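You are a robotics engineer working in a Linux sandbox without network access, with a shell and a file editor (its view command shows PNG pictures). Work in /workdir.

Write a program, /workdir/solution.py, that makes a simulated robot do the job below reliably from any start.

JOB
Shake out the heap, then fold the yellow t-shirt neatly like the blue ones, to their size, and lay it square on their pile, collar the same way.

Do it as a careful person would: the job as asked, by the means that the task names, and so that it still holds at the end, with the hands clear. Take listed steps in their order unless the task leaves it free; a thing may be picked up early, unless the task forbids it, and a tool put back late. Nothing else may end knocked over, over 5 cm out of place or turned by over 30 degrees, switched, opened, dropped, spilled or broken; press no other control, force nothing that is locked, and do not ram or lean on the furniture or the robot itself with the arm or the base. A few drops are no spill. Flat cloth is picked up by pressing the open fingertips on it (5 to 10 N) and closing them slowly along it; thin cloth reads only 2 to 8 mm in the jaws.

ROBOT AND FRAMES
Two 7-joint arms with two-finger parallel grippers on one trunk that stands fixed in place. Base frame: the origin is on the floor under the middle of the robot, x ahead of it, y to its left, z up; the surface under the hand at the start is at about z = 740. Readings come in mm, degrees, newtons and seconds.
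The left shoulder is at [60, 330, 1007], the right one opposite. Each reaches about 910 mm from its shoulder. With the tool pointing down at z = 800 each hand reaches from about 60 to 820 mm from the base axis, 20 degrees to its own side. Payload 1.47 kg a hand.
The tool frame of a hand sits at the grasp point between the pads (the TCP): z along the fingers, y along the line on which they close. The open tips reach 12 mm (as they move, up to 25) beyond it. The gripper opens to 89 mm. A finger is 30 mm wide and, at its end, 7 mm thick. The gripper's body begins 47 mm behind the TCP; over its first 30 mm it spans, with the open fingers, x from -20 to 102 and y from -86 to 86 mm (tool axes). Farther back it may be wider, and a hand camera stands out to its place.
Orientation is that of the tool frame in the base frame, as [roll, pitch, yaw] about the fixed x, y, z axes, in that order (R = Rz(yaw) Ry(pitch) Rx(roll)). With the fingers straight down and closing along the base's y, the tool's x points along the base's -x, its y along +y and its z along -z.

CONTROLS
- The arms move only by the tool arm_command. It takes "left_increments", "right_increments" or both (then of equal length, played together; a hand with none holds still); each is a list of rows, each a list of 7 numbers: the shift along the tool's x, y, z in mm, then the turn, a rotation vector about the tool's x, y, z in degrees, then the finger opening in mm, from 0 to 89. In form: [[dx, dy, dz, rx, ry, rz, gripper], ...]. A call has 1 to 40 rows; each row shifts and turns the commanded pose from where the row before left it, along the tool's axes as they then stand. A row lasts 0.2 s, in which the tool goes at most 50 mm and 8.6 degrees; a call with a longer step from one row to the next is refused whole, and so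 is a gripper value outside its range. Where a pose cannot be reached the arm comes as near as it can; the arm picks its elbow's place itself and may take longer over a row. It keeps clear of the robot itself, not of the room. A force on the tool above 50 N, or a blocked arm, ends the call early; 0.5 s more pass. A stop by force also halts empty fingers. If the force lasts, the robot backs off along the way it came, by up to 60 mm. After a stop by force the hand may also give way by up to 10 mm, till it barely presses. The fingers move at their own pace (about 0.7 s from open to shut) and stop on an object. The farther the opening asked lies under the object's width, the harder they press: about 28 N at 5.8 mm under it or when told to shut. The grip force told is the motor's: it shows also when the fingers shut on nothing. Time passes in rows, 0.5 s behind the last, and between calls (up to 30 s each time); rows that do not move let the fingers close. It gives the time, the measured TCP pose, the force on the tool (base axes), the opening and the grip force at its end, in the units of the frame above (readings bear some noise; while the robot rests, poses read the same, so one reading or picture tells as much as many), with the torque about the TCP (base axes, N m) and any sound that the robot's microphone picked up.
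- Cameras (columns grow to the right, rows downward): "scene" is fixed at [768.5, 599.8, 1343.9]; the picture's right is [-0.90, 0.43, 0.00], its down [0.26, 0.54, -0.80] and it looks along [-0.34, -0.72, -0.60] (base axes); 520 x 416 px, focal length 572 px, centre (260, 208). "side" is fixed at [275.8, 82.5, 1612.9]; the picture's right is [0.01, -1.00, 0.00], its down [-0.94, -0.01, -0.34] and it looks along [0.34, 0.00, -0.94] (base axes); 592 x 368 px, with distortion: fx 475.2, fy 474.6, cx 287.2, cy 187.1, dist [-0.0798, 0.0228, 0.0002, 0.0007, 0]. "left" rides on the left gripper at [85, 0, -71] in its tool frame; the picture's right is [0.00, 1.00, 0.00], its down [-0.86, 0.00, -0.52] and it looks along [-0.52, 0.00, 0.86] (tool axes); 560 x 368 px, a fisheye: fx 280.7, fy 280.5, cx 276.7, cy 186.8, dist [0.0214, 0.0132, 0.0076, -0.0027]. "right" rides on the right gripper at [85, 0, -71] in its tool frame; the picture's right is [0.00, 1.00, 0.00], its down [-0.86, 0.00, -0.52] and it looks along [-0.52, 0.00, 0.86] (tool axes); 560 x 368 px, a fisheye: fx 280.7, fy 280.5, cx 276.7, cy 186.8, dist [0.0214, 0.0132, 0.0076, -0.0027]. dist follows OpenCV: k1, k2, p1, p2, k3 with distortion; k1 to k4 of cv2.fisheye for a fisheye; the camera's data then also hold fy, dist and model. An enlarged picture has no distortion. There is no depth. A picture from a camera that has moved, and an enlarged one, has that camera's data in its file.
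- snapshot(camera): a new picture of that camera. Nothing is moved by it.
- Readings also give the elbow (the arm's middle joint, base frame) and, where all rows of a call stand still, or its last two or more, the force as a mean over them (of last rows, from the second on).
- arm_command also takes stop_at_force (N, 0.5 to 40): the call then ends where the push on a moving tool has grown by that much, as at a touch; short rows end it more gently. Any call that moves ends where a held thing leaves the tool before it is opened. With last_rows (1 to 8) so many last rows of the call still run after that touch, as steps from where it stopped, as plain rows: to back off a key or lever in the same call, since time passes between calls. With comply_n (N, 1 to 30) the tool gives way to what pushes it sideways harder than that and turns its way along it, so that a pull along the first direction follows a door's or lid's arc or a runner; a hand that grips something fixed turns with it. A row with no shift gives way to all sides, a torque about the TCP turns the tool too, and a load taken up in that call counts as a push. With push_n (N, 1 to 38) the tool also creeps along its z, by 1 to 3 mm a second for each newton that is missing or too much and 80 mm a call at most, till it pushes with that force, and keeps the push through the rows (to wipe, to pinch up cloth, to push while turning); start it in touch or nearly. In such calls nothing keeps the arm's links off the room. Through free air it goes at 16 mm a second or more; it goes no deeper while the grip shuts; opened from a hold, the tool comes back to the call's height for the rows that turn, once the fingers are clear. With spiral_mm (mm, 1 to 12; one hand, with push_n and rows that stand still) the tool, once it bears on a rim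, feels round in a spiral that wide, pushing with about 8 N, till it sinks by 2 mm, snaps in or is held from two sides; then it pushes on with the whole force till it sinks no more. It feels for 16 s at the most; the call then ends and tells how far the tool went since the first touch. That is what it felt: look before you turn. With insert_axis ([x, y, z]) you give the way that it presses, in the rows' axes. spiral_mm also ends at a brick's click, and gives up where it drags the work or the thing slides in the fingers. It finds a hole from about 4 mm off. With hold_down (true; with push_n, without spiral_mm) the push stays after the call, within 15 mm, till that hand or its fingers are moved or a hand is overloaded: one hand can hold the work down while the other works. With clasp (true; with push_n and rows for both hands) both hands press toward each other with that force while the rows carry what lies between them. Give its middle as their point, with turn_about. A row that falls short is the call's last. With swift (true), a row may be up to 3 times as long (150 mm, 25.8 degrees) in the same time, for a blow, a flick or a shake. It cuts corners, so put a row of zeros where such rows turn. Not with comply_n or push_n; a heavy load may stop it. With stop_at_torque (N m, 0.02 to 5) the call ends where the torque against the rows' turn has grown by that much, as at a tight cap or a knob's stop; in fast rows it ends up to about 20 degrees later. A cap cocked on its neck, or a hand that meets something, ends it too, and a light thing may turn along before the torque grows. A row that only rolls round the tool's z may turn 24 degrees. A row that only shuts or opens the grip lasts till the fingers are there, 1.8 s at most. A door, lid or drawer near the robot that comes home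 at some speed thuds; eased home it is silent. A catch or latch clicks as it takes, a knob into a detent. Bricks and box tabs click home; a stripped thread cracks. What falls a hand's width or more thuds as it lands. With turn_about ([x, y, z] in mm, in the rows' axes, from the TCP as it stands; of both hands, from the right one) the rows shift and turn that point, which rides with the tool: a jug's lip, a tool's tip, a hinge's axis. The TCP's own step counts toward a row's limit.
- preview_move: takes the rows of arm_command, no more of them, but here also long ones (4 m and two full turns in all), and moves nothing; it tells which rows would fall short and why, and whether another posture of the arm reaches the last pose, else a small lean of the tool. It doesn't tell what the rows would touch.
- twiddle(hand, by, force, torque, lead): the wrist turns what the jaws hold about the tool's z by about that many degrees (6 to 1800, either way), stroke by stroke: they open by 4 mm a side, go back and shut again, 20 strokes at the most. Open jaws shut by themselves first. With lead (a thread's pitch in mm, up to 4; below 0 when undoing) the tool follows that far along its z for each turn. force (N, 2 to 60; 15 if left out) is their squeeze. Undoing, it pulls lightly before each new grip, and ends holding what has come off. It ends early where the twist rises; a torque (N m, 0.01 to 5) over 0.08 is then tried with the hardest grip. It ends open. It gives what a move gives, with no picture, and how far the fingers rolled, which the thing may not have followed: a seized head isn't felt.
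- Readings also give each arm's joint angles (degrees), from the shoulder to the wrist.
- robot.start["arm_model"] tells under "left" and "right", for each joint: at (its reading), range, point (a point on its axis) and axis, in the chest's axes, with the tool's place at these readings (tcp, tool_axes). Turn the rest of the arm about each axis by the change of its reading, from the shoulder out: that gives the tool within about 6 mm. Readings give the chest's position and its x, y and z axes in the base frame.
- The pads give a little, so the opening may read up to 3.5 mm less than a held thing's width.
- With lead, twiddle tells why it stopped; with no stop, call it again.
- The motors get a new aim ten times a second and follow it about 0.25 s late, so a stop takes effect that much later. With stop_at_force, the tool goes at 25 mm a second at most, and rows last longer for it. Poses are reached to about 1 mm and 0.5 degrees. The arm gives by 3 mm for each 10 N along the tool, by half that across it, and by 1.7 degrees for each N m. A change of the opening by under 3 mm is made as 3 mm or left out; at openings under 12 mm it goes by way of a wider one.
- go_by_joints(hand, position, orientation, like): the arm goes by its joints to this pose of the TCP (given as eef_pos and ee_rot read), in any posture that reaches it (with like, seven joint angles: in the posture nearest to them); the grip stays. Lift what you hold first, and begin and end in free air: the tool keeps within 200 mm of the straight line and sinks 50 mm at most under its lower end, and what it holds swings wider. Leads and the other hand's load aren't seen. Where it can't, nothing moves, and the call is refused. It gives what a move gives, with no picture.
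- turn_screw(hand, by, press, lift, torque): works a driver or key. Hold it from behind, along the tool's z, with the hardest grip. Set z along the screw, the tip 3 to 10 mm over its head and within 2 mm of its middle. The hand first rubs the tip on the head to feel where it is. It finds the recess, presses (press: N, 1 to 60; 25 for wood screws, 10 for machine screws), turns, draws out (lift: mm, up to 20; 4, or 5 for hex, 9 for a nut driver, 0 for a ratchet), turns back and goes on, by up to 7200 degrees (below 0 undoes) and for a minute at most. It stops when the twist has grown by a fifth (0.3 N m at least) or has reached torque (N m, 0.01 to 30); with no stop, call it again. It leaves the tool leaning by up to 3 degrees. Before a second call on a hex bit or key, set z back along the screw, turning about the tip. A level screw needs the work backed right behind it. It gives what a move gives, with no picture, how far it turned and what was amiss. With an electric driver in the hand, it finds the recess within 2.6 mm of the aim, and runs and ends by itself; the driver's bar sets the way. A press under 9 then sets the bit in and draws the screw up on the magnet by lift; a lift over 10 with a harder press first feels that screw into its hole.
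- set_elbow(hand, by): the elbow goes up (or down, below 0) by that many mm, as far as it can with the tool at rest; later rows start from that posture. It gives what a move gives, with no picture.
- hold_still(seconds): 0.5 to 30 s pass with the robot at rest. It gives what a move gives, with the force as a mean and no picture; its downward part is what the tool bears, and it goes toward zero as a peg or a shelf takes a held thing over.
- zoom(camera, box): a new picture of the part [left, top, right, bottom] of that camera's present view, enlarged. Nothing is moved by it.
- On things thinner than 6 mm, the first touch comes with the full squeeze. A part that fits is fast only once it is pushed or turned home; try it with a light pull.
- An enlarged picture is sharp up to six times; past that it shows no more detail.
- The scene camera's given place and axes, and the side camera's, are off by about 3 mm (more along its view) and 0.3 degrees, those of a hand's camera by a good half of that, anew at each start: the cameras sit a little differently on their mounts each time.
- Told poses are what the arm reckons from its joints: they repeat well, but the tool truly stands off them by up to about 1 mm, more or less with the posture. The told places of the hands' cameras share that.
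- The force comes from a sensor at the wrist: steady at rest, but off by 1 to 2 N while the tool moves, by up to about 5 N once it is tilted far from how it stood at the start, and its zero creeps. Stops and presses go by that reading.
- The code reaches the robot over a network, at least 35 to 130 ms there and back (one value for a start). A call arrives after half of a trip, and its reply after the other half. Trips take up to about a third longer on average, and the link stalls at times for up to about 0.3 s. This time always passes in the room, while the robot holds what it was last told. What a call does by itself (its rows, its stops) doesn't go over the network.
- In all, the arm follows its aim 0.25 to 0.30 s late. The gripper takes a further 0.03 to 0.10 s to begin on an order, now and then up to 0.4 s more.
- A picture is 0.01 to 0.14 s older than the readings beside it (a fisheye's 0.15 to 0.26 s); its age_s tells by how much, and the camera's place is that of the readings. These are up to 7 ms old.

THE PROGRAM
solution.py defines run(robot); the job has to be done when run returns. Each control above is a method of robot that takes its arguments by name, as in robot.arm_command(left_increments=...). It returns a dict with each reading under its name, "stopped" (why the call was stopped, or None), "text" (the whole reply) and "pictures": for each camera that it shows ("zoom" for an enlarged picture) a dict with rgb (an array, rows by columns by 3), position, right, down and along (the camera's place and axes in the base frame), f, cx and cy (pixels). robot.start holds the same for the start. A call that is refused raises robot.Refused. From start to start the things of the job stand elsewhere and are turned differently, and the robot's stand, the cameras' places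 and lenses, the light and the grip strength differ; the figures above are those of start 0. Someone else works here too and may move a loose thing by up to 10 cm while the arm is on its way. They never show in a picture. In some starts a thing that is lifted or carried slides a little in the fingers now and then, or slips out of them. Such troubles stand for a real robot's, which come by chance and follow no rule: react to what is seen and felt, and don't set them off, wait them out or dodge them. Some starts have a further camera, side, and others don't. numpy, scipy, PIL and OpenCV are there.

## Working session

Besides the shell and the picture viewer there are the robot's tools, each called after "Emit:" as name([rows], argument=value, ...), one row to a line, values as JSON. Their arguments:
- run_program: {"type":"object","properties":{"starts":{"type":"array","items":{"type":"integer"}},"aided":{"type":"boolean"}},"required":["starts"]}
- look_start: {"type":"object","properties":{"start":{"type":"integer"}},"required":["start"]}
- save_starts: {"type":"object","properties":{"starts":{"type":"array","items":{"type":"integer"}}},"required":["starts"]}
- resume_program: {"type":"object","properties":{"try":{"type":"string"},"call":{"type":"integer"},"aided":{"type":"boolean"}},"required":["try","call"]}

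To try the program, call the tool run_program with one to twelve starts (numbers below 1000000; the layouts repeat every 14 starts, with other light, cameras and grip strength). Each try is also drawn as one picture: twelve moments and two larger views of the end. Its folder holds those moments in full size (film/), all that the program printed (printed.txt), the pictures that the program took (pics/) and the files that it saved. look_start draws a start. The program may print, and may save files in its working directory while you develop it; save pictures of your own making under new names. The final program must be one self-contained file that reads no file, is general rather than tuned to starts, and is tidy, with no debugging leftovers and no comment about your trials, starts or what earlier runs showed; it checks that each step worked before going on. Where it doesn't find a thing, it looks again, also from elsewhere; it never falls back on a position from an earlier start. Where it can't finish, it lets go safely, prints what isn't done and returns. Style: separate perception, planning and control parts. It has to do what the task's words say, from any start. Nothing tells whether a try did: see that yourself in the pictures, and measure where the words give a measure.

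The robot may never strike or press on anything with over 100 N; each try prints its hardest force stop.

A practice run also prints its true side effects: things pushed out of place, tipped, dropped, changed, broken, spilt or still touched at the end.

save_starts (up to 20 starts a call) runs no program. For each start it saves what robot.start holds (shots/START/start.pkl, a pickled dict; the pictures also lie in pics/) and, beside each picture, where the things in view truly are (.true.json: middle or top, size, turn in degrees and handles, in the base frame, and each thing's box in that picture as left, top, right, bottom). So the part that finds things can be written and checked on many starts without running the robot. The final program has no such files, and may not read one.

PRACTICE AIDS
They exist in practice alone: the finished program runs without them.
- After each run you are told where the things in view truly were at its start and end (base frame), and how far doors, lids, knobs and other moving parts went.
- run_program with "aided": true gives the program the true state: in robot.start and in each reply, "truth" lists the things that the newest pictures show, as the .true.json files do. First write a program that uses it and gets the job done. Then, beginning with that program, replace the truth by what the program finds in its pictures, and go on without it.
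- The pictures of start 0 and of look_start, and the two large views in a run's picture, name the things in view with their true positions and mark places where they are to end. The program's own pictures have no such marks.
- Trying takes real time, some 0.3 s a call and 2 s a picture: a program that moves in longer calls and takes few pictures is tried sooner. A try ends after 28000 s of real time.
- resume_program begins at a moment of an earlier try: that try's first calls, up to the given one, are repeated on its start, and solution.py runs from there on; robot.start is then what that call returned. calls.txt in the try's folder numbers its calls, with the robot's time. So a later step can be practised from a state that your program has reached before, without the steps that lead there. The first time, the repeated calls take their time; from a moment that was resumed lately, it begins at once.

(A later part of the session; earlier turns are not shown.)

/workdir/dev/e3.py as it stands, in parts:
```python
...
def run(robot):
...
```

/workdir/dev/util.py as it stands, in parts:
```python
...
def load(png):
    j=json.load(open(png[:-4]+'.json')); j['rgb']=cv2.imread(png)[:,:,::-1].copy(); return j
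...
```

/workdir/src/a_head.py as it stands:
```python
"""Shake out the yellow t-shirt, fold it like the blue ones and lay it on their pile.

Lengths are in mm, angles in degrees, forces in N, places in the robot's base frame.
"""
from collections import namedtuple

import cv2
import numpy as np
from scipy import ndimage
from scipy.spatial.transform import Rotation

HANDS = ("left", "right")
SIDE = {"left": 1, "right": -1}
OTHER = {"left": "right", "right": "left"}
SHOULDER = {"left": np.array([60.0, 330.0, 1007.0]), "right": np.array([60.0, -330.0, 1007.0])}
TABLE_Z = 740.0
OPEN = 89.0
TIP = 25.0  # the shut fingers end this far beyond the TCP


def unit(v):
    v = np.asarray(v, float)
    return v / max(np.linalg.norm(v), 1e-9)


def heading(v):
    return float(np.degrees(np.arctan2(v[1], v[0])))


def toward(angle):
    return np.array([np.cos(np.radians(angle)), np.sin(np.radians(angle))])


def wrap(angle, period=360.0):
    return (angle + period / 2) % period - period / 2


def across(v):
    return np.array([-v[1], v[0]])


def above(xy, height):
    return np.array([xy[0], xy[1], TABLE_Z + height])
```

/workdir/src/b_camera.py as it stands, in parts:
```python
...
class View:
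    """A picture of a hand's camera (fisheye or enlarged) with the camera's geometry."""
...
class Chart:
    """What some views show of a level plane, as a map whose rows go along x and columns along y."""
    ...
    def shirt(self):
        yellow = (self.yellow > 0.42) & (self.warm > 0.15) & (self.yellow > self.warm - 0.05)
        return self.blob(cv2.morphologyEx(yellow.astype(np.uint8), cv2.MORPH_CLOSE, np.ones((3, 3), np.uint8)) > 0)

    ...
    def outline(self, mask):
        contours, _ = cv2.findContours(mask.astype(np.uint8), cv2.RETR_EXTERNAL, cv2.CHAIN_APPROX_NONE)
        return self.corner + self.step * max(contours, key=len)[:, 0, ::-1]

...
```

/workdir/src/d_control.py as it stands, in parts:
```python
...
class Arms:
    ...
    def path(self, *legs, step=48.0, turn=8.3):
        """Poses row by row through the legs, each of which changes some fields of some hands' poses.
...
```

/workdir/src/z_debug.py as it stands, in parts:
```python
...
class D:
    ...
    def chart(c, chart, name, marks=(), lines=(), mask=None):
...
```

```bash
cd /workdir; cat > dev/crop.py <<'E'
import sys,cv2,numpy as np
# crop debug charts (x 200..1000, y -480..800, 2 mm/px, flipped) to the work area
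out,cols,sc=sys.argv[1],int(sys.argv[2]),float(sys.argv[3]); ims=[]
for f in sys.argv[4:]:
    im=cv2.imread(f)
    if im.shape[:2]==(400,640): im=im[55:370,190:590]
    im=cv2.resize(im,(int(400*sc),int(315*sc)),interpolation=cv2.INTER_CUBIC if sc>1 else cv2.INTER_AREA)
    cv2.putText(im,'/'.join(f.split('/')[-2:]).replace('start','s')[:-4],(3,12),0,0.42,(255,255,255),1); ims.append(im)
while len(ims)%cols: ims.append(ims[0]*0)
cv2.imwrite(out,np.vstack([np.hstack(ims[i:i+cols]) for i in range(0,len(ims),cols)]),[cv2.IMWRITE_JPEG_QUALITY,90])
E
python3 dev/crop.py tmp/a.jpg 3 1.5 runs/005_start{0,1,5}/d04* runs/005_start{4,5,3}/d05*; cut -c1-260 runs/005_start5/log.txt | sed 's/ l \[[-0-9,]*\]//g' | awk 'NR<46'; grep -h "stop" runs/005_start6/log.txt | cut -c1-330
```

```text
   2.4     4s   mv 8 {swift:True} L [540,290,1200] y -70 g 89 F [0.1,-0.1,-0.2] R [540,-89,1200] y 70 g 89 F [0.1,0.1,-0.3]  [[479,40,741],[551,49,741],[607,-54,741],[503,121,741]] [642,22,745] 0.2
   4.2     9s   mv 5 {swift:True} L [540,290,1200] y -70 g 89 F [-0.1,0.2,-0.1] R [330,-480,1119] y 40 g 89 F [0.1,0.5,-0.3]  [[479,40,741],[551,49,741],[607,-54,741],[503,121,741]] [642,22,745] 0.2
   5.6    11s   mv 4 {swift:True} L [505,121,897] y -61 g 64 F [0.3,0.1,0.1] R [330,-481,1120] y 40 g 89 F [0,0.3,0.3]  [[479,40,741],[551,49,741],[607,-54,741],[503,121,741]] [642,22,745] 0.2
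   6.8    16s   mv 3  L [501,120,772] y -62 g 64 F [-0.3,0.2,-0.2] R [330,-481,1120] y 40 g 89 F [-0.1,0.3,0.1]  [[479,40,741],[551,49,741],[607,-54,741],[503,121,741]] [642,22,745] 0.2
   9.4    52s   mv 3 {push_n:7} L [502,119,769] y -62 g 7.5 F [-1.3,-0.4,6.9] R [330,-481,1120] y 40 g 89 F [-0.1,0.2,-0.1]  [[479,41,741],[551,49,741],[607,-54,741],[504,120,745]] [642,23,745] 0.19
   9.4    52s   tx 
  13.5   118s   mv 17  L [449,-293,1242] y -70 g 7.2 F [-0.2,-0.5,-0.5] ERR 8.68 R [330,-481,1120] y 40 g 89 F [0,-0.2,-0.1]  [[475,-319,986],[411,-410,856],[458,-365,884],[460,-306,1225]] [505,-289,1078] 0.13
  13.5   118s hanging 7.2
  16.9   169s   mv 14  L [430,251,848] y -70 g 7.2 F [-0.2,0.2,-0.6] R [330,-481,1120] y 40 g 89 F [0.1,0,-0.1]  [[444,31,744],[395,-152,745],[436,-84,741],[432,251,824]] [488,124,742] 0.34
  18.5   187s   mv 4 {swift:True} L [430,249,849] y -70 g 7.2 F [-0.1,-0.1,0] R [440,-220,1120] y 80 g 89 F [0.1,0.1,-0.3]  [[444,31,743],[395,-153,745],[436,-84,741],[432,250,825]] [488,124,742] 0.34
  20.0   208s   mv 3 {swift:True} L [430,250,848] y -70 g 7.2 F [0,-0.1,0] R [405,-123,856] y 69 g 64 F [0.2,0.1,0]  [[444,31,743],[395,-153,745],[436,-84,741],[432,251,824]] [488,124,742] 0.34
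  21.0   225s   mv 2  L [430,249,849] y -70 g 7.2 F [0.1,0.1,0] R [407,-123,773] y 69 g 64 F [0.2,-0.4,-0.4]  [[444,31,743],[395,-153,745],[436,-84,741],[432,250,825]] [488,124,742] 0.34
  27.8   314s   mv 3 {push_n:7} L [430,249,849] y -70 g 7.2 F [0,0,-0.1] R [408,-123,767] y 69 g 3.2 F [-1.3,-0.2,7.2] ERR 6.24  [[444,31,743],[402,-137,754],[436,-84,741],[432,250,825]] [488,124,742] 0.32
  27.8   314s   tx 
  29.2   330s   mv 1  L [430,249,849] y -70 g 89 F [0,0.3,0.2] R [408,-123,767] y 69 g 3.2 F [-1.4,-0.2,7.3]  [[444,31,743],[402,-137,754],[436,-84,741],[431,254,767]] [488,124,742] 0.33
  30.6   344s   mv 4 {swift:True} L [332,481,1120] y -40 g 89 F [0.5,0.5,0] R [408,-123,767] y 70 g 3.2 F [-0.5,0.6,5.3]  [[444,31,743],[402,-137,754],[437,-84,741],[431,254,767]] [488,124,742] 0.33
  34.6   375s   mv 17  L [332,480,1120] y -40 g 89 F [0.3,0,0.1] R [448,251,1247] y 70 g 3.2 F [0.6,0,0.2]  [[503,222,950],[449,245,1229],[525,225,887],[418,363,744]] [478,292,787] 0.16
  34.6   375s hanging 3.2
  38.0   403s   mv 14  L [332,480,1120] y -40 g 89 F [0.1,0.2,0.2] R [429,-288,846] y 70 g 3.2 F [0.1,0.3,-0.3]  [[407,-132,744],[423,-303,833],[471,-79,746],[429,190,750]] [439,90,742] 0.47
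  39.3   413s   mv 4 {swift:True} L [439,180,1120] y -80 g 89 F [0.4,0.2,0.6] R [429,-288,847] y 70 g 3.2 F [0.1,0.5,-0.3]  [[407,-132,744],[424,-302,834],[471,-79,746],[429,190,750]] [439,90,742] 0.47
  40.8   425s   mv 3 {swift:True} L [432,167,854] y -66 g 64 F [-0.3,0.3,-0.2] R [429,-288,847] y 70 g 3.2 F [0,0.4,-0.3]  [[407,-132,744],[424,-302,834],[471,-79,746],[429,190,750]] [439,90,742] 0.47
  41.8   433s   mv 2  L [432,167,774] y -67 g 64 F [0.2,-0.2,-0.1] R [429,-288,847] y 70 g 3.2 F [0.2,0.1,-0.4]  [[407,-132,744],[424,-302,834],[471,-79,746],[429,190,750]] [439,90,742] 0.47
  48.6   489s   mv 3 {push_n:7} L [432,167,767] y -67 g 4.3 F [-1.4,0.3,7.2] ERR 7.01 R [429,-288,847] y 70 g 3.2 F [0.3,0.3,-0.6]  [[407,-132,744],[424,-302,834],[471,-79,746],[425,188,754]] [439,90,742] 0.45
  48.6   489s   tx 
  48.6   489s yaws {left:-66 right:70} span 462
  50.8   509s   mv 8  L [499,194,1118] y -66 g 4.3 F [0.1,-0.2,-0.3] R [501,-235,1119] y 70 g 3.2 F [0.3,-0.1,-0.7]  [[488,-64,863],[496,-250,1107],[528,-116,783],[492,215,1105]] [513,113,890] 0.24
  51.7   516s   mv 1  L [500,221,1120] y -66 g 4.3 F [-0.1,-0.6,-0.1] R [499,-260,1120] y 70 g 3.2 F [0.4,0.4,-0.6]  [[482,-56,894],[494,-275,1107],[520,-117,802],[493,243,1107]] [509,117,900] 0.2
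  52.5   524s   mv 1  L [500,246,1120] y -66 g 4.3 F [-0.7,-1.9,0.3] R [500,-284,1120] y 70 g 3.2 F [0.1,3.3,-0.7]  [[472,-55,927],[494,-299,1107],[522,-119,824],[492,267,1107]] [519,114,913] 0.21
  52.5   524s stretched 532 2.55
  55.5   565s   mv 5 {swift:True} L [500,240,1121] y -67 g 4.3 F [-0.7,-2.5,0.3] R [500,-283,1119] y 71 g 3.2 F [0.7,2.2,-0.8]  [[483,-54,927],[494,-299,1106],[410,-102,854],[493,262,1109]] [526,111,911] 0.24
  57.3   591s   mv 6  L [740,243,1120] y -66 g 4.3 F [-0.2,-2.1,0.8] R [740,-282,1122] y 70 g 3.2 F [0.3,2.5,-0.1]  [[750,-55,924],[739,-297,1108],[773,-120,823],[736,264,1105]] [771,115,916] 0.2
  60.4   626s   mv 12  L [351,240,775] y -66 g 4.3 F [0,-1.8,0] R [349,-281,777] y 70 g 3.2 F [0.3,2.1,-0.4]  [[515,-62,742],[347,-296,764],[636,-133,751],[347,261,761]] [547,108,742] 0.66
  62.2   643s   mv 4  L [337,240,865] y -66 g 50 F [0.5,0.4,0.5] R [336,-282,867] y 70 g 50 F [0.5,0.3,-0.3]  [[514,-68,742],[341,-300,755],[639,-134,750],[336,219,747]] [545,97,742] 0.66
  64.4   646s   mv 5 {swift:True} L [542,168,1199] y -70 g 89 F [0.2,0.7,0.2] R [540,-209,1200] y 70 g 89 F [0.3,0.1,-0.3]  [[514,-68,742],[341,-300,755],[639,-134,750],[336,219,747]] [545,97,742] 0.66
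  66.6   652s   mv 5 {swift:True} L [613,-121,858] y -33 g 64 F [0.2,0.1,2] R [352,-278,854] y 58 g 64 F [-0.6,-0.6,-0.4]  [[514,-68,742],[341,-300,755],[639,-134,750],[336,219,747]] [545,97,742] 0.66
  67.7   656s   mv 2  L [619,-127,772] y -34 g 64 F [0.3,0.1,0.6] R [353,-277,773] y 57 g 64 F [0,0.4,-0.1]  [[514,-68,742],[341,-300,755],[640,-134,750],[336,219,747]] [545,97,742] 0.66
  78.5   741s   mv 3 {push_n:7} L [620,-129,768] y -34 g 4.3 F [0.3,-0.4,6.6] R [355,-277,766] y 57 g 5.2 F [-0.6,-0.8,6.4] ERR 7.21  [[518,-70,742],[343,-295,756],[637,-139,754],[332,218,746]] [549,89,742] 0.63
  78.5   741s   tx 
  78.5   741s yaws {left:27 right:118} span 304
  81.4   765s   mv 12  L [500,117,1153] y 27 g 4.3 F [-0.1,-0.2,-0.4] ERR 6.8 R [499,-158,1158] y 118 g 4.9 F [0.2,-0.6,-0.7]  [[557,-194,890],[509,-176,1148],[515,126,1137],[387,57,744]] [487,166,926] 0.21
  82.5   772s   mv 1  L [500,142,1162] y 27 g 4.3 F [-0.1,-0.8,-0.1] R [499,-181,1160] y 118 g 4.9 F [0.5,1.3,-0.6]  [[512,-227,888],[509,-199,1150],[514,152,1146],[418,44,742]] [465,178,932] 0.14
  83.3   777s   mv 1  L [500,154,1160] y 27 g 4.3 F [0.1,-3.6,-0.3] R [500,-194,1160] y 118 g 5.2 F [0.2,3.3,-0.7]  [[494,-228,884],[510,-212,1150],[515,163,1143],[424,38,742]] [453,157,931] 0.13
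  83.3   777s stretched 349 3.65
  86.0   799s   mv 5 {swift:True} L [500,147,1159] y 27 g 4.3 F [-0.5,-1.9,-1] R [500,-187,1159] y 118 g 5.2 F [0.1,1.8,-1.2]  [[497,-231,883],[510,-205,1150],[515,156,1143],[349,30,741]] [478,157,926] 0.21
  88.6   822s   mv 8  L [831,145,1251] y 27 g 4.1 F [-0.1,-1,0.1] R [830,-185,1252] y 118 g 4.9 F [0,0.4,-0.5]  [[894,-215,981],[844,-203,1253],[853,153,1253],[858,18,793]] [835,164,1008] 0.12
  72.6   735s   mv 5 {swift:True} L [423,-138,904] y -43 l [2,-5] g 64 F [0.6,4.6,2.5] ERR 92 R [375,-276,901] y 63 l [-1,6] g 64 F [-1.6,-1.8,-2.1] ERR 59 stopped in row 5 (right hand): the force on the tool passed its limit at 66 N (the readings are from after the stop) (hand on the other arm); the commanded pose is now the me
  72.6   735s   tx stops so far: 1, the hardest at 66 N | stopped in row 5 (right hand): the force on the tool passed its limit at 66 N (the readings are from after the stop) (hand on the other arm); the commanded pose is now the measured one
  74.0   738s   mv 4  L [411,-154,813] y -40 l [0,-5] g 64 F [-1.2,0.8,-1.7] ERR 70 R [363,-291,818] y 61 l [-2,6] g 64 F [-0.6,-1,0.7] ERR 58 stopped in row 4 (right hand): the force on the tool passed its limit at 60 N (the readings are from after the stop) (hand on the other arm); the commanded pose is now the measured one [[
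  74.0   738s   tx left hand out of reach, approached as far as the arm can: row 4 (row 4: the arm would meet the other arm; short by 14.0 mm and 1.0 degrees) | right hand out of reach, approached as far as the arm can: row 4 (row 4: the arm would meet the other arm; short by 7.0 mm and 0.0 degrees) | stops so far: 2, the hardes
  76.1   740s   tx stops so far: 2, the hardest at 66 N
```

View /workdir/tmp/a.jpg

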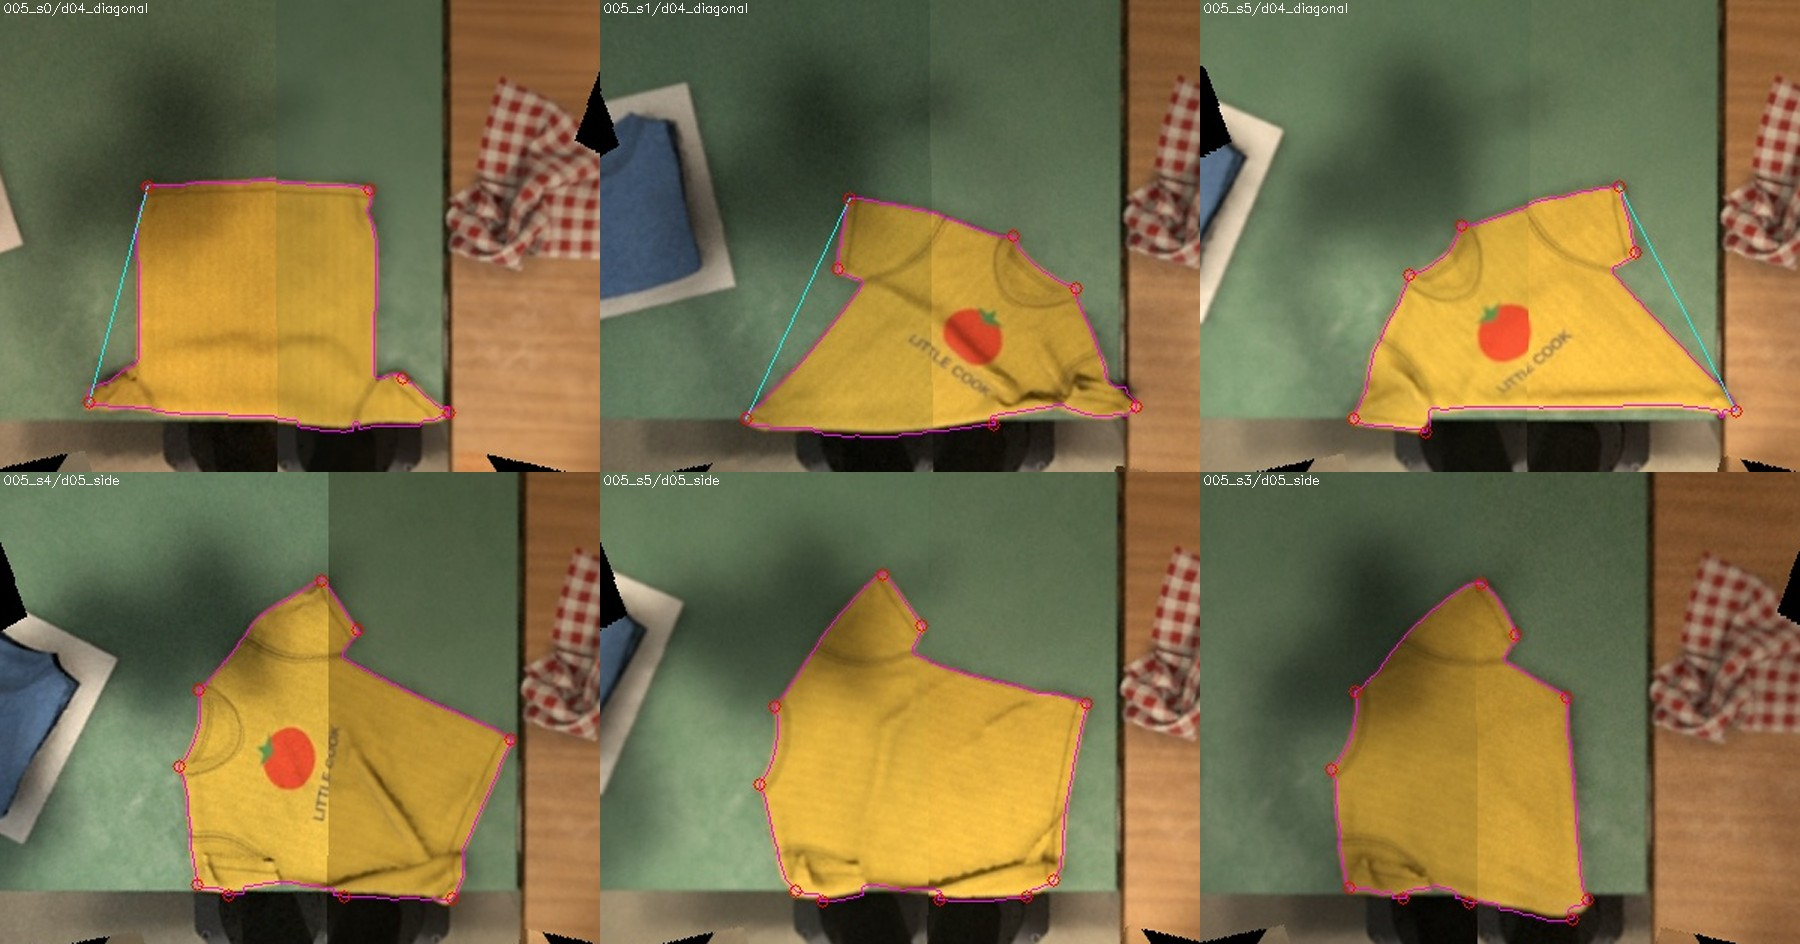

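```bash
cd /workdir; cat > dev/off.py <<'E'
"""Offline helpers: rebuild views and charts from the pictures of a run."""
import sys,json,glob,os,re; sys.path.insert(0,'/workdir'); sys.path.insert(0,'/workdir/dev')
import numpy as np, cv2
def module(*parts):
    import types; m=types.ModuleType('m'); exec(''.join(open('/workdir/src/'+p).read() for p in parts),m.__dict__); return m
def pic(png):
    j=json.load(open(png[:-4]+'.json')); j['rgb']=cv2.imread(png)[:,:,::-1].copy(); return j
def view(S,png,gap=89):
    j=pic(png); r,d,a=(np.array(j[k]) for k in('right','down','along'))
    x=-0.855*d-0.519*a; z=-0.519*d+0.855*a; R=np.column_stack([x,r,z]); p=np.array(j['position'])-R@[85,0,-71]
    half=gap/2
    boxes = [((-18, 18), (s * (half - 3), s * (half + 16)), (-40, 27 - half / 3.6)) for s in (1, -1)]
    boxes += [((-20, 20), (s * (half - 12), s * 95), (-70, -22)) for s in (1, -1)]
    boxes += [((-25, 25), (-70, 70), (-75, -48))]
    return S.View(j,[p+np.array(np.meshgrid(*b)).reshape(3,-1).T@R.T for b in boxes])
def surveys(run):
    out=[]
    for f in sorted(glob.glob(run+'/pics/*_left.png')):
        n=int(os.path.basename(f)[:3]); g=f'{run}/pics/{n+1:03d}_right.png'
        if n and os.path.exists(g): out.append((f,g))
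    return out
E
cat > tmp/pat.py <<'E'
import sys; sys.path.insert(0,'dev')
from off import *
from scipy.optimize import least_squares
from scipy.spatial import cKDTree
S=module('a_head.py','b_camera.py')
data=[]
for s,k in [(0,1),(2,1),(1,1),(5,1),(10,1),(4,2),(5,2),(3,2),(1,2)]:
    f=surveys(f'runs/005_start{s}')[k]; c=S.Chart([view(S,x) for x in f],step=1.0,corner=(250,-400),size=(650,800)); o=c.outline(c.shirt()); data.append(o)
def poly(h):
    h=np.array(h).reshape(-1,2); P=np.vstack([h,h[::-1]*[-1,1]]); Q=np.roll(P,-1,0)
    return np.vstack([a+np.linspace(0,1,14,endpoint=False)[:,None]*(b-a) for a,b in zip(P,Q)])
h0=np.array([155,0,155,242,187,224,245,298,160,375,54,418,30,408],float)
def place(P,p): c,s=np.cos(p[2]),np.sin(p[2]); return P@np.array([[c,s],[-s,c]])+p[:2]
poses=[];trees=[cKDTree(o) for o in data]
P=poly(h0)-[0,210]
for o,t in zip(data,trees):
    best=None
    for th in np.radians(np.arange(0,360,20)):
      for dx in(-70,0):
        p=np.r_[o.mean(0)+[dx,0],th]
        for sc in(30,8): r=least_squares(lambda p:t.query(place(P,p))[0],p,loss='arctan',f_scale=sc,x_scale=[1,1,.005],max_nfev=15); p=r.x
        if best is None or r.cost<best.cost: best=r
    poses.append(best.x)
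def res(z):
    h=z[:14].copy(); h[1]=0; P=poly(h)-[0,210]
    return np.concatenate([t.query(place(P,p))[0] for t,p in zip(trees,z[14:].reshape(-1,3))])
z=np.r_[h0,np.ravel(poses)]
for sc in(8,4): z=least_squares(res,z,loss='arctan',f_scale=sc,x_scale=np.r_[np.ones(14),[1,1,.005]*len(data)],diff_step=None,max_nfev=40).x
print(z[:14].round().reshape(-1,2))
im=np.zeros((1100,1300,3),np.uint8)
for i,(o,p) in enumerate(zip(data,z[14:].reshape(-1,3))):
    q=place(o-p[:2],[0,0,-p[2]]); col=tuple(int(v) for v in np.random.RandomState(i).randint(80,255,3))
    for m in(1,-1): cv2.polylines(im,[(q*[2*m,-2]+[650,550]).astype(np.int32)],True,col,1)
cv2.polylines(im,[((poly(z[:14])-[0,210])*[2,-2]+[650,550]).astype(np.int32)],True,(0,0,255),2)
cv2.imwrite('tmp/a.jpg',cv2.resize(im,None,fx=.75,fy=.75,interpolation=cv2.INTER_AREA))
E
python3 tmp/pat.py
```

```text
[[ 1.60000000e+02  5.49436622e+15]
 [ 1.57000000e+02  2.35000000e+02]
 [ 1.59000000e+02  2.35000000e+02]
 [ 2.46000000e+02  3.09000000e+02]
 [ 1.44000000e+02  3.67000000e+02]
 [ 5.00000000e+01  4.02000000e+02]
 [-0.00000000e+00  3.96000000e+02]]/workdir/tmp/pat.py:34: RuntimeWarning: invalid value encountered in cast
  cv2.polylines(im,[((poly(z[:14])-[0,210])*[2,-2]+[650,550]).astype(np.int32)],True,(0,0,255),2)
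```

View /workdir/tmp/a.jpg

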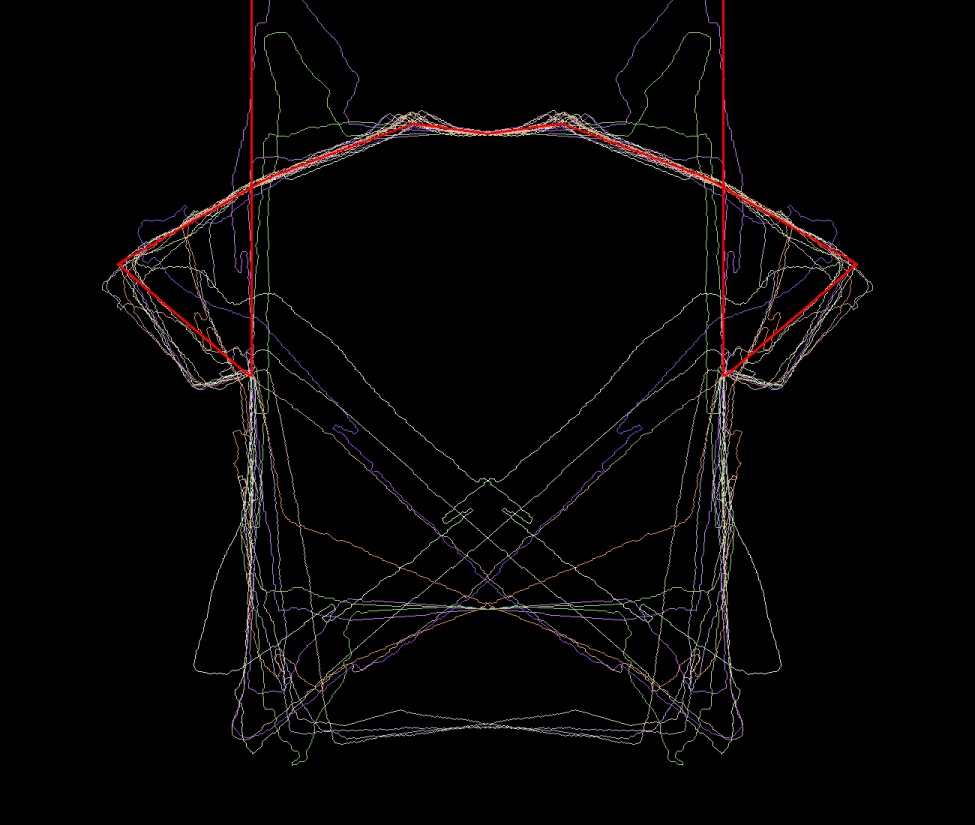

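```bash
cd /workdir; cat > src/b2_pattern.py <<'E'

# The right half of a t-shirt that lies flat: u runs across it from the middle, v up from the hem.
PATTERN = {"hem": (160, 0), "armpit": (158, 242), "underarm": (196, 236), "cuff": (238, 316),
           "shoulder": (157, 370), "neck": (50, 418), "nape": (20, 406)}
HALF_WIDTH, LENGTH = PATTERN["hem"][0], PATTERN["neck"][1]


class Frame(namedtuple("Frame", "origin up")):
    """A garment's axes on the table: `up` points to the collar, u to the left of it."""

    def world(self, uv):
        uv = np.asarray(uv, float)
        return self.origin + uv[..., :1] * across(self.up) + uv[..., 1:] * self.up

    def local(self, xy):
        return (np.asarray(xy, float) - self.origin) @ np.array([across(self.up), self.up]).T

    def direction(self, uv):
        return self.world(unit(uv)) - self.origin


def resample(loop, spacing, smooth=0.0):
    """Evenly spaced points of a closed line, with their outward normals."""
    closed = np.vstack([loop, loop[:1]])
    length = np.r_[0, np.cumsum(np.linalg.norm(np.diff(closed, axis=0), axis=1))]
    stations = np.linspace(0, length[-1], max(8, int(length[-1] / spacing)), endpoint=False)
    points = np.column_stack([np.interp(stations, length, closed[:, k]) for k in (0, 1)])
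    soft = ndimage.gaussian_filter1d(points, smooth, axis=0, mode="wrap") if smooth else points
    tangents = np.roll(soft, -1, axis=0) - np.roll(soft, 1, axis=0)
    turning = np.sign(cv2.contourArea(points.astype(np.float32), oriented=True))
    normals = turning * tangents[:, ::-1] * [1, -1]
    return points, normals / np.maximum(np.linalg.norm(normals, axis=1, keepdims=True), 1e-9)


def whole(half):
    half = np.array(half, float)
    return np.vstack([half, half[::-1] * [-1, 1]])


class Match:
    """The pose in which a pattern's outline agrees best with the cloth's, and where it agrees."""

    def __init__(self, chart, mask, pattern=whole(list(PATTERN.values())), guess=None):
        self.pattern = pattern
        self.uv, self.uv_normals = resample(pattern, 10.0, 0.6)
        self.edge, self.normals = resample(chart.outline(mask), 5.0, 1.5)
        self.tree = cKDTree(np.hstack([self.edge, 22 * self.normals]))
        self.cloth = chart.xy[::4, ::4][mask[::4, ::4]]
        self.area = mask.sum() * chart.step ** 2
        frames = [self.refined(frame) for frame in ([guess] if guess else self.voted())]
        self.frame = max(frames, key=self.merit)
        self.misses = self.pairs(self.frame)[0]

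    def voted(self, keep=14, cell=12.0):
        """Likely poses: at each turn, edge points that face the same way vote for a shift."""
        edge, normals = self.edge[::2], self.normals[::2]
        low, cells = edge.mean(axis=0) - 30 * cell, 60
        peaks = []
        for angle in range(0, 360, 5):
            turned = Frame(np.zeros(2), toward(angle))
            i, j = np.nonzero(turned.world(self.uv_normals) @ normals.T > 0.95)
            middles = edge[j] - turned.world(self.uv[i] - [0, LENGTH / 2])
            index = np.clip(((middles - low) / cell).astype(int), 0, cells - 1)
            once = np.unique((i * cells + index[:, 0]) * cells + index[:, 1]) % cells ** 2
            votes = cv2.blur(np.bincount(once, minlength=cells ** 2).reshape(cells, cells).astype(np.float32), (2, 2))
            best = np.unravel_index(np.argmax(votes), votes.shape)
            peaks.append((votes[best], Frame(low + cell * np.array(best) - turned.up * LENGTH / 2, turned.up)))
        heights = np.array([votes for votes, _ in peaks])
        order = np.argsort(-heights * (heights == ndimage.maximum_filter1d(heights, 3, mode="wrap")))
        return [peaks[k][1] for k in order[:keep]]

    def pairs(self, frame):
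        """For each point of the pattern: how far it misses the cloth's edge, and the edge point nearest to it."""
        return self.tree.query(np.hstack([frame.world(self.uv), 22 * (frame.world(self.uv_normals) - frame.origin)]))

    def refined(self, frame):
        for tolerance in (30, 25, 20, 16, 13, 11, 10, 10):
            misses, nearest = self.pairs(frame)
            weights = 1 / (1 + (misses / tolerance) ** 4)
            points, normals = frame.world(self.uv), self.normals[nearest]
            pivot = np.average(points, axis=0, weights=weights)
            arms = (points - pivot) / 200
            rows = np.column_stack([normals, arms[:, 0] * normals[:, 1] - arms[:, 1] * normals[:, 0]])
            errors = np.sum((self.edge[nearest] - points) * normals, axis=1)
            step = np.linalg.solve((rows.T * weights) @ rows + 0.3 * np.eye(3), (rows.T * weights) @ errors)
            offset = frame.origin - pivot
            frame = Frame(frame.origin + step[:2] + step[2] / 200 * across(offset),
                          toward(heading(frame.up) + np.degrees(step[2] / 200)))
        return frame

    def overhang(self, frame, margin=8.0):
        """The share of the cloth that lies outside the pattern."""
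        polygon = self.pattern.astype(np.float32)
        return np.mean([cv2.pointPolygonTest(polygon, tuple(p), True) < -margin for p in frame.local(self.cloth)[::3]])

    def merit(self, frame):
        return np.mean(1 / (1 + (self.pairs(frame)[0] / 11) ** 4)) - 1.5 * self.overhang(frame)

    def agreement(self, uv=None, radius=45.0, tolerance=15.0):
        """The share of the pattern's outline, in all or round a place, along which the cloth's edge runs."""
        near = np.ones(len(self.uv), bool) if uv is None else np.linalg.norm(self.uv - uv, axis=1) < radius
        return float(np.mean(self.misses[near] < tolerance))

    def edge_at(self, uv):
        """The point of the cloth's edge that answers to this point of the pattern's."""
        return self.edge[self.pairs(self.frame)[1][np.argmin(np.linalg.norm(self.uv - uv, axis=1))]]

E
sed -i 's/^from scipy.spatial.transform/from scipy.spatial import cKDTree\nfrom scipy.spatial.transform/' src/a_head.py
cat > tmp/fit.py <<'E'
import sys,time; sys.path.insert(0,'dev')
from off import *
S=module('a_head.py','b_camera.py','b2_pattern.py','z_debug.py')
import shutil; shutil.rmtree('tmp/o',ignore_errors=True); os.makedirs('tmp/o')
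for run in sys.argv[1:]:
  for f in surveys(run)[1:]:
    c=S.Chart([view(S,x) for x in f]); m=c.shirt()
    if m is None: continue
    t=time.time(); M=S.Match(c,m); t=time.time()-t
    os.chdir('tmp/o'); S.D.chart(c,f[0].split('/')[1],M.frame.world(M.uv[M.misses<15])[::2],[M.frame.world(np.vstack([M.pattern,M.pattern[:1]]))]); os.chdir('../..')
    print(S.D.n,f[0][5:],f'{t:.2f}s merit {M.merit(M.frame):.2f} agree {M.agreement():.2f} over {M.overhang(M.frame):.2f} area {M.area/1e3:.0f}', 'sh',[round(M.agreement((s*120,387)),1) for s in(1,-1)],'hem',[round(M.agreement((s*160,0),60),1) for s in(1,-1)], 'red',(m&(c.warm>0.95)).sum()*4)
E
python3 tmp/fit.py runs/005_start{0,1,2,3,4,5,6,10}; python3 dev/crop.py tmp/a.jpg 5 0.95 tmp/o/*.jpg
```

```text
1 005_start0/pics/042_left.png 0.07s merit 0.52 agree 0.59 over 0.00 area 107 sh [0.0, 0.0] hem [1.0, 1.0] red 0
2 005_start0/pics/061_left.png 0.07s merit 0.44 agree 0.56 over 0.01 area 114 sh [0.0, 0.7] hem [0.0, 1.0] red 3000
3 005_start1/pics/042_left.png 0.07s merit 0.51 agree 0.55 over 0.01 area 98 sh [1.0, 1.0] hem [0.7, 0.0] red 3768
4 005_start1/pics/057_left.png 0.07s merit 0.56 agree 0.58 over 0.00 area 103 sh [1.0, 1.0] hem [0.6, 0.0] red 3992
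5 005_start2/pics/043_left.png 0.07s merit 0.51 agree 0.57 over 0.00 area 104 sh [0.0, 0.0] hem [1.0, 1.0] red 0
6 005_start2/pics/062_left.png 0.08s merit 0.48 agree 0.54 over 0.00 area 117 sh [0.0, 1.0] hem [0.0, 1.0] red 3084
7 005_start3/pics/042_left.png 0.06s merit 0.42 agree 0.47 over 0.01 area 82 sh [0.9, 1.0] hem [0.0, 0.0] red 0
8 005_start3/pics/060_left.png 0.06s merit 0.50 agree 0.54 over 0.00 area 107 sh [1.0, 1.0] hem [0.1, 0.0] red 0
9 005_start4/pics/042_left.png 0.06s merit 0.51 agree 0.54 over 0.00 area 82 sh [1.0, 1.0] hem [0.0, 0.8] red 0
10 005_start4/pics/061_left.png 0.07s merit 0.53 agree 0.60 over 0.00 area 123 sh [1.0, 1.0] hem [0.2, 0.1] red 3808
11 005_start5/pics/042_left.png 0.07s merit 0.61 agree 0.63 over 0.00 area 96 sh [1.0, 1.0] hem [0.0, 0.8] red 3640
12 005_start5/pics/059_left.png 0.08s merit 0.61 agree 0.67 over 0.00 area 128 sh [1.0, 1.0] hem [0.1, 0.3] red 0
13 005_start6/pics/044_left.png 0.05s merit 0.12 agree 0.18 over 0.03 area 45 sh [0.1, 0.0] hem [0.5, 0.0] red 0
14 005_start10/pics/042_left.png 0.06s merit 0.43 agree 0.50 over 0.02 area 84 sh [1.0, 1.0] hem [0.0, 0.0] red 3492
15 005_start10/pics/060_left.png 0.07s merit 0.48 agree 0.56 over 0.00 area 124 sh [1.0, 0.0] hem [0.3, 0.6] red 0
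```

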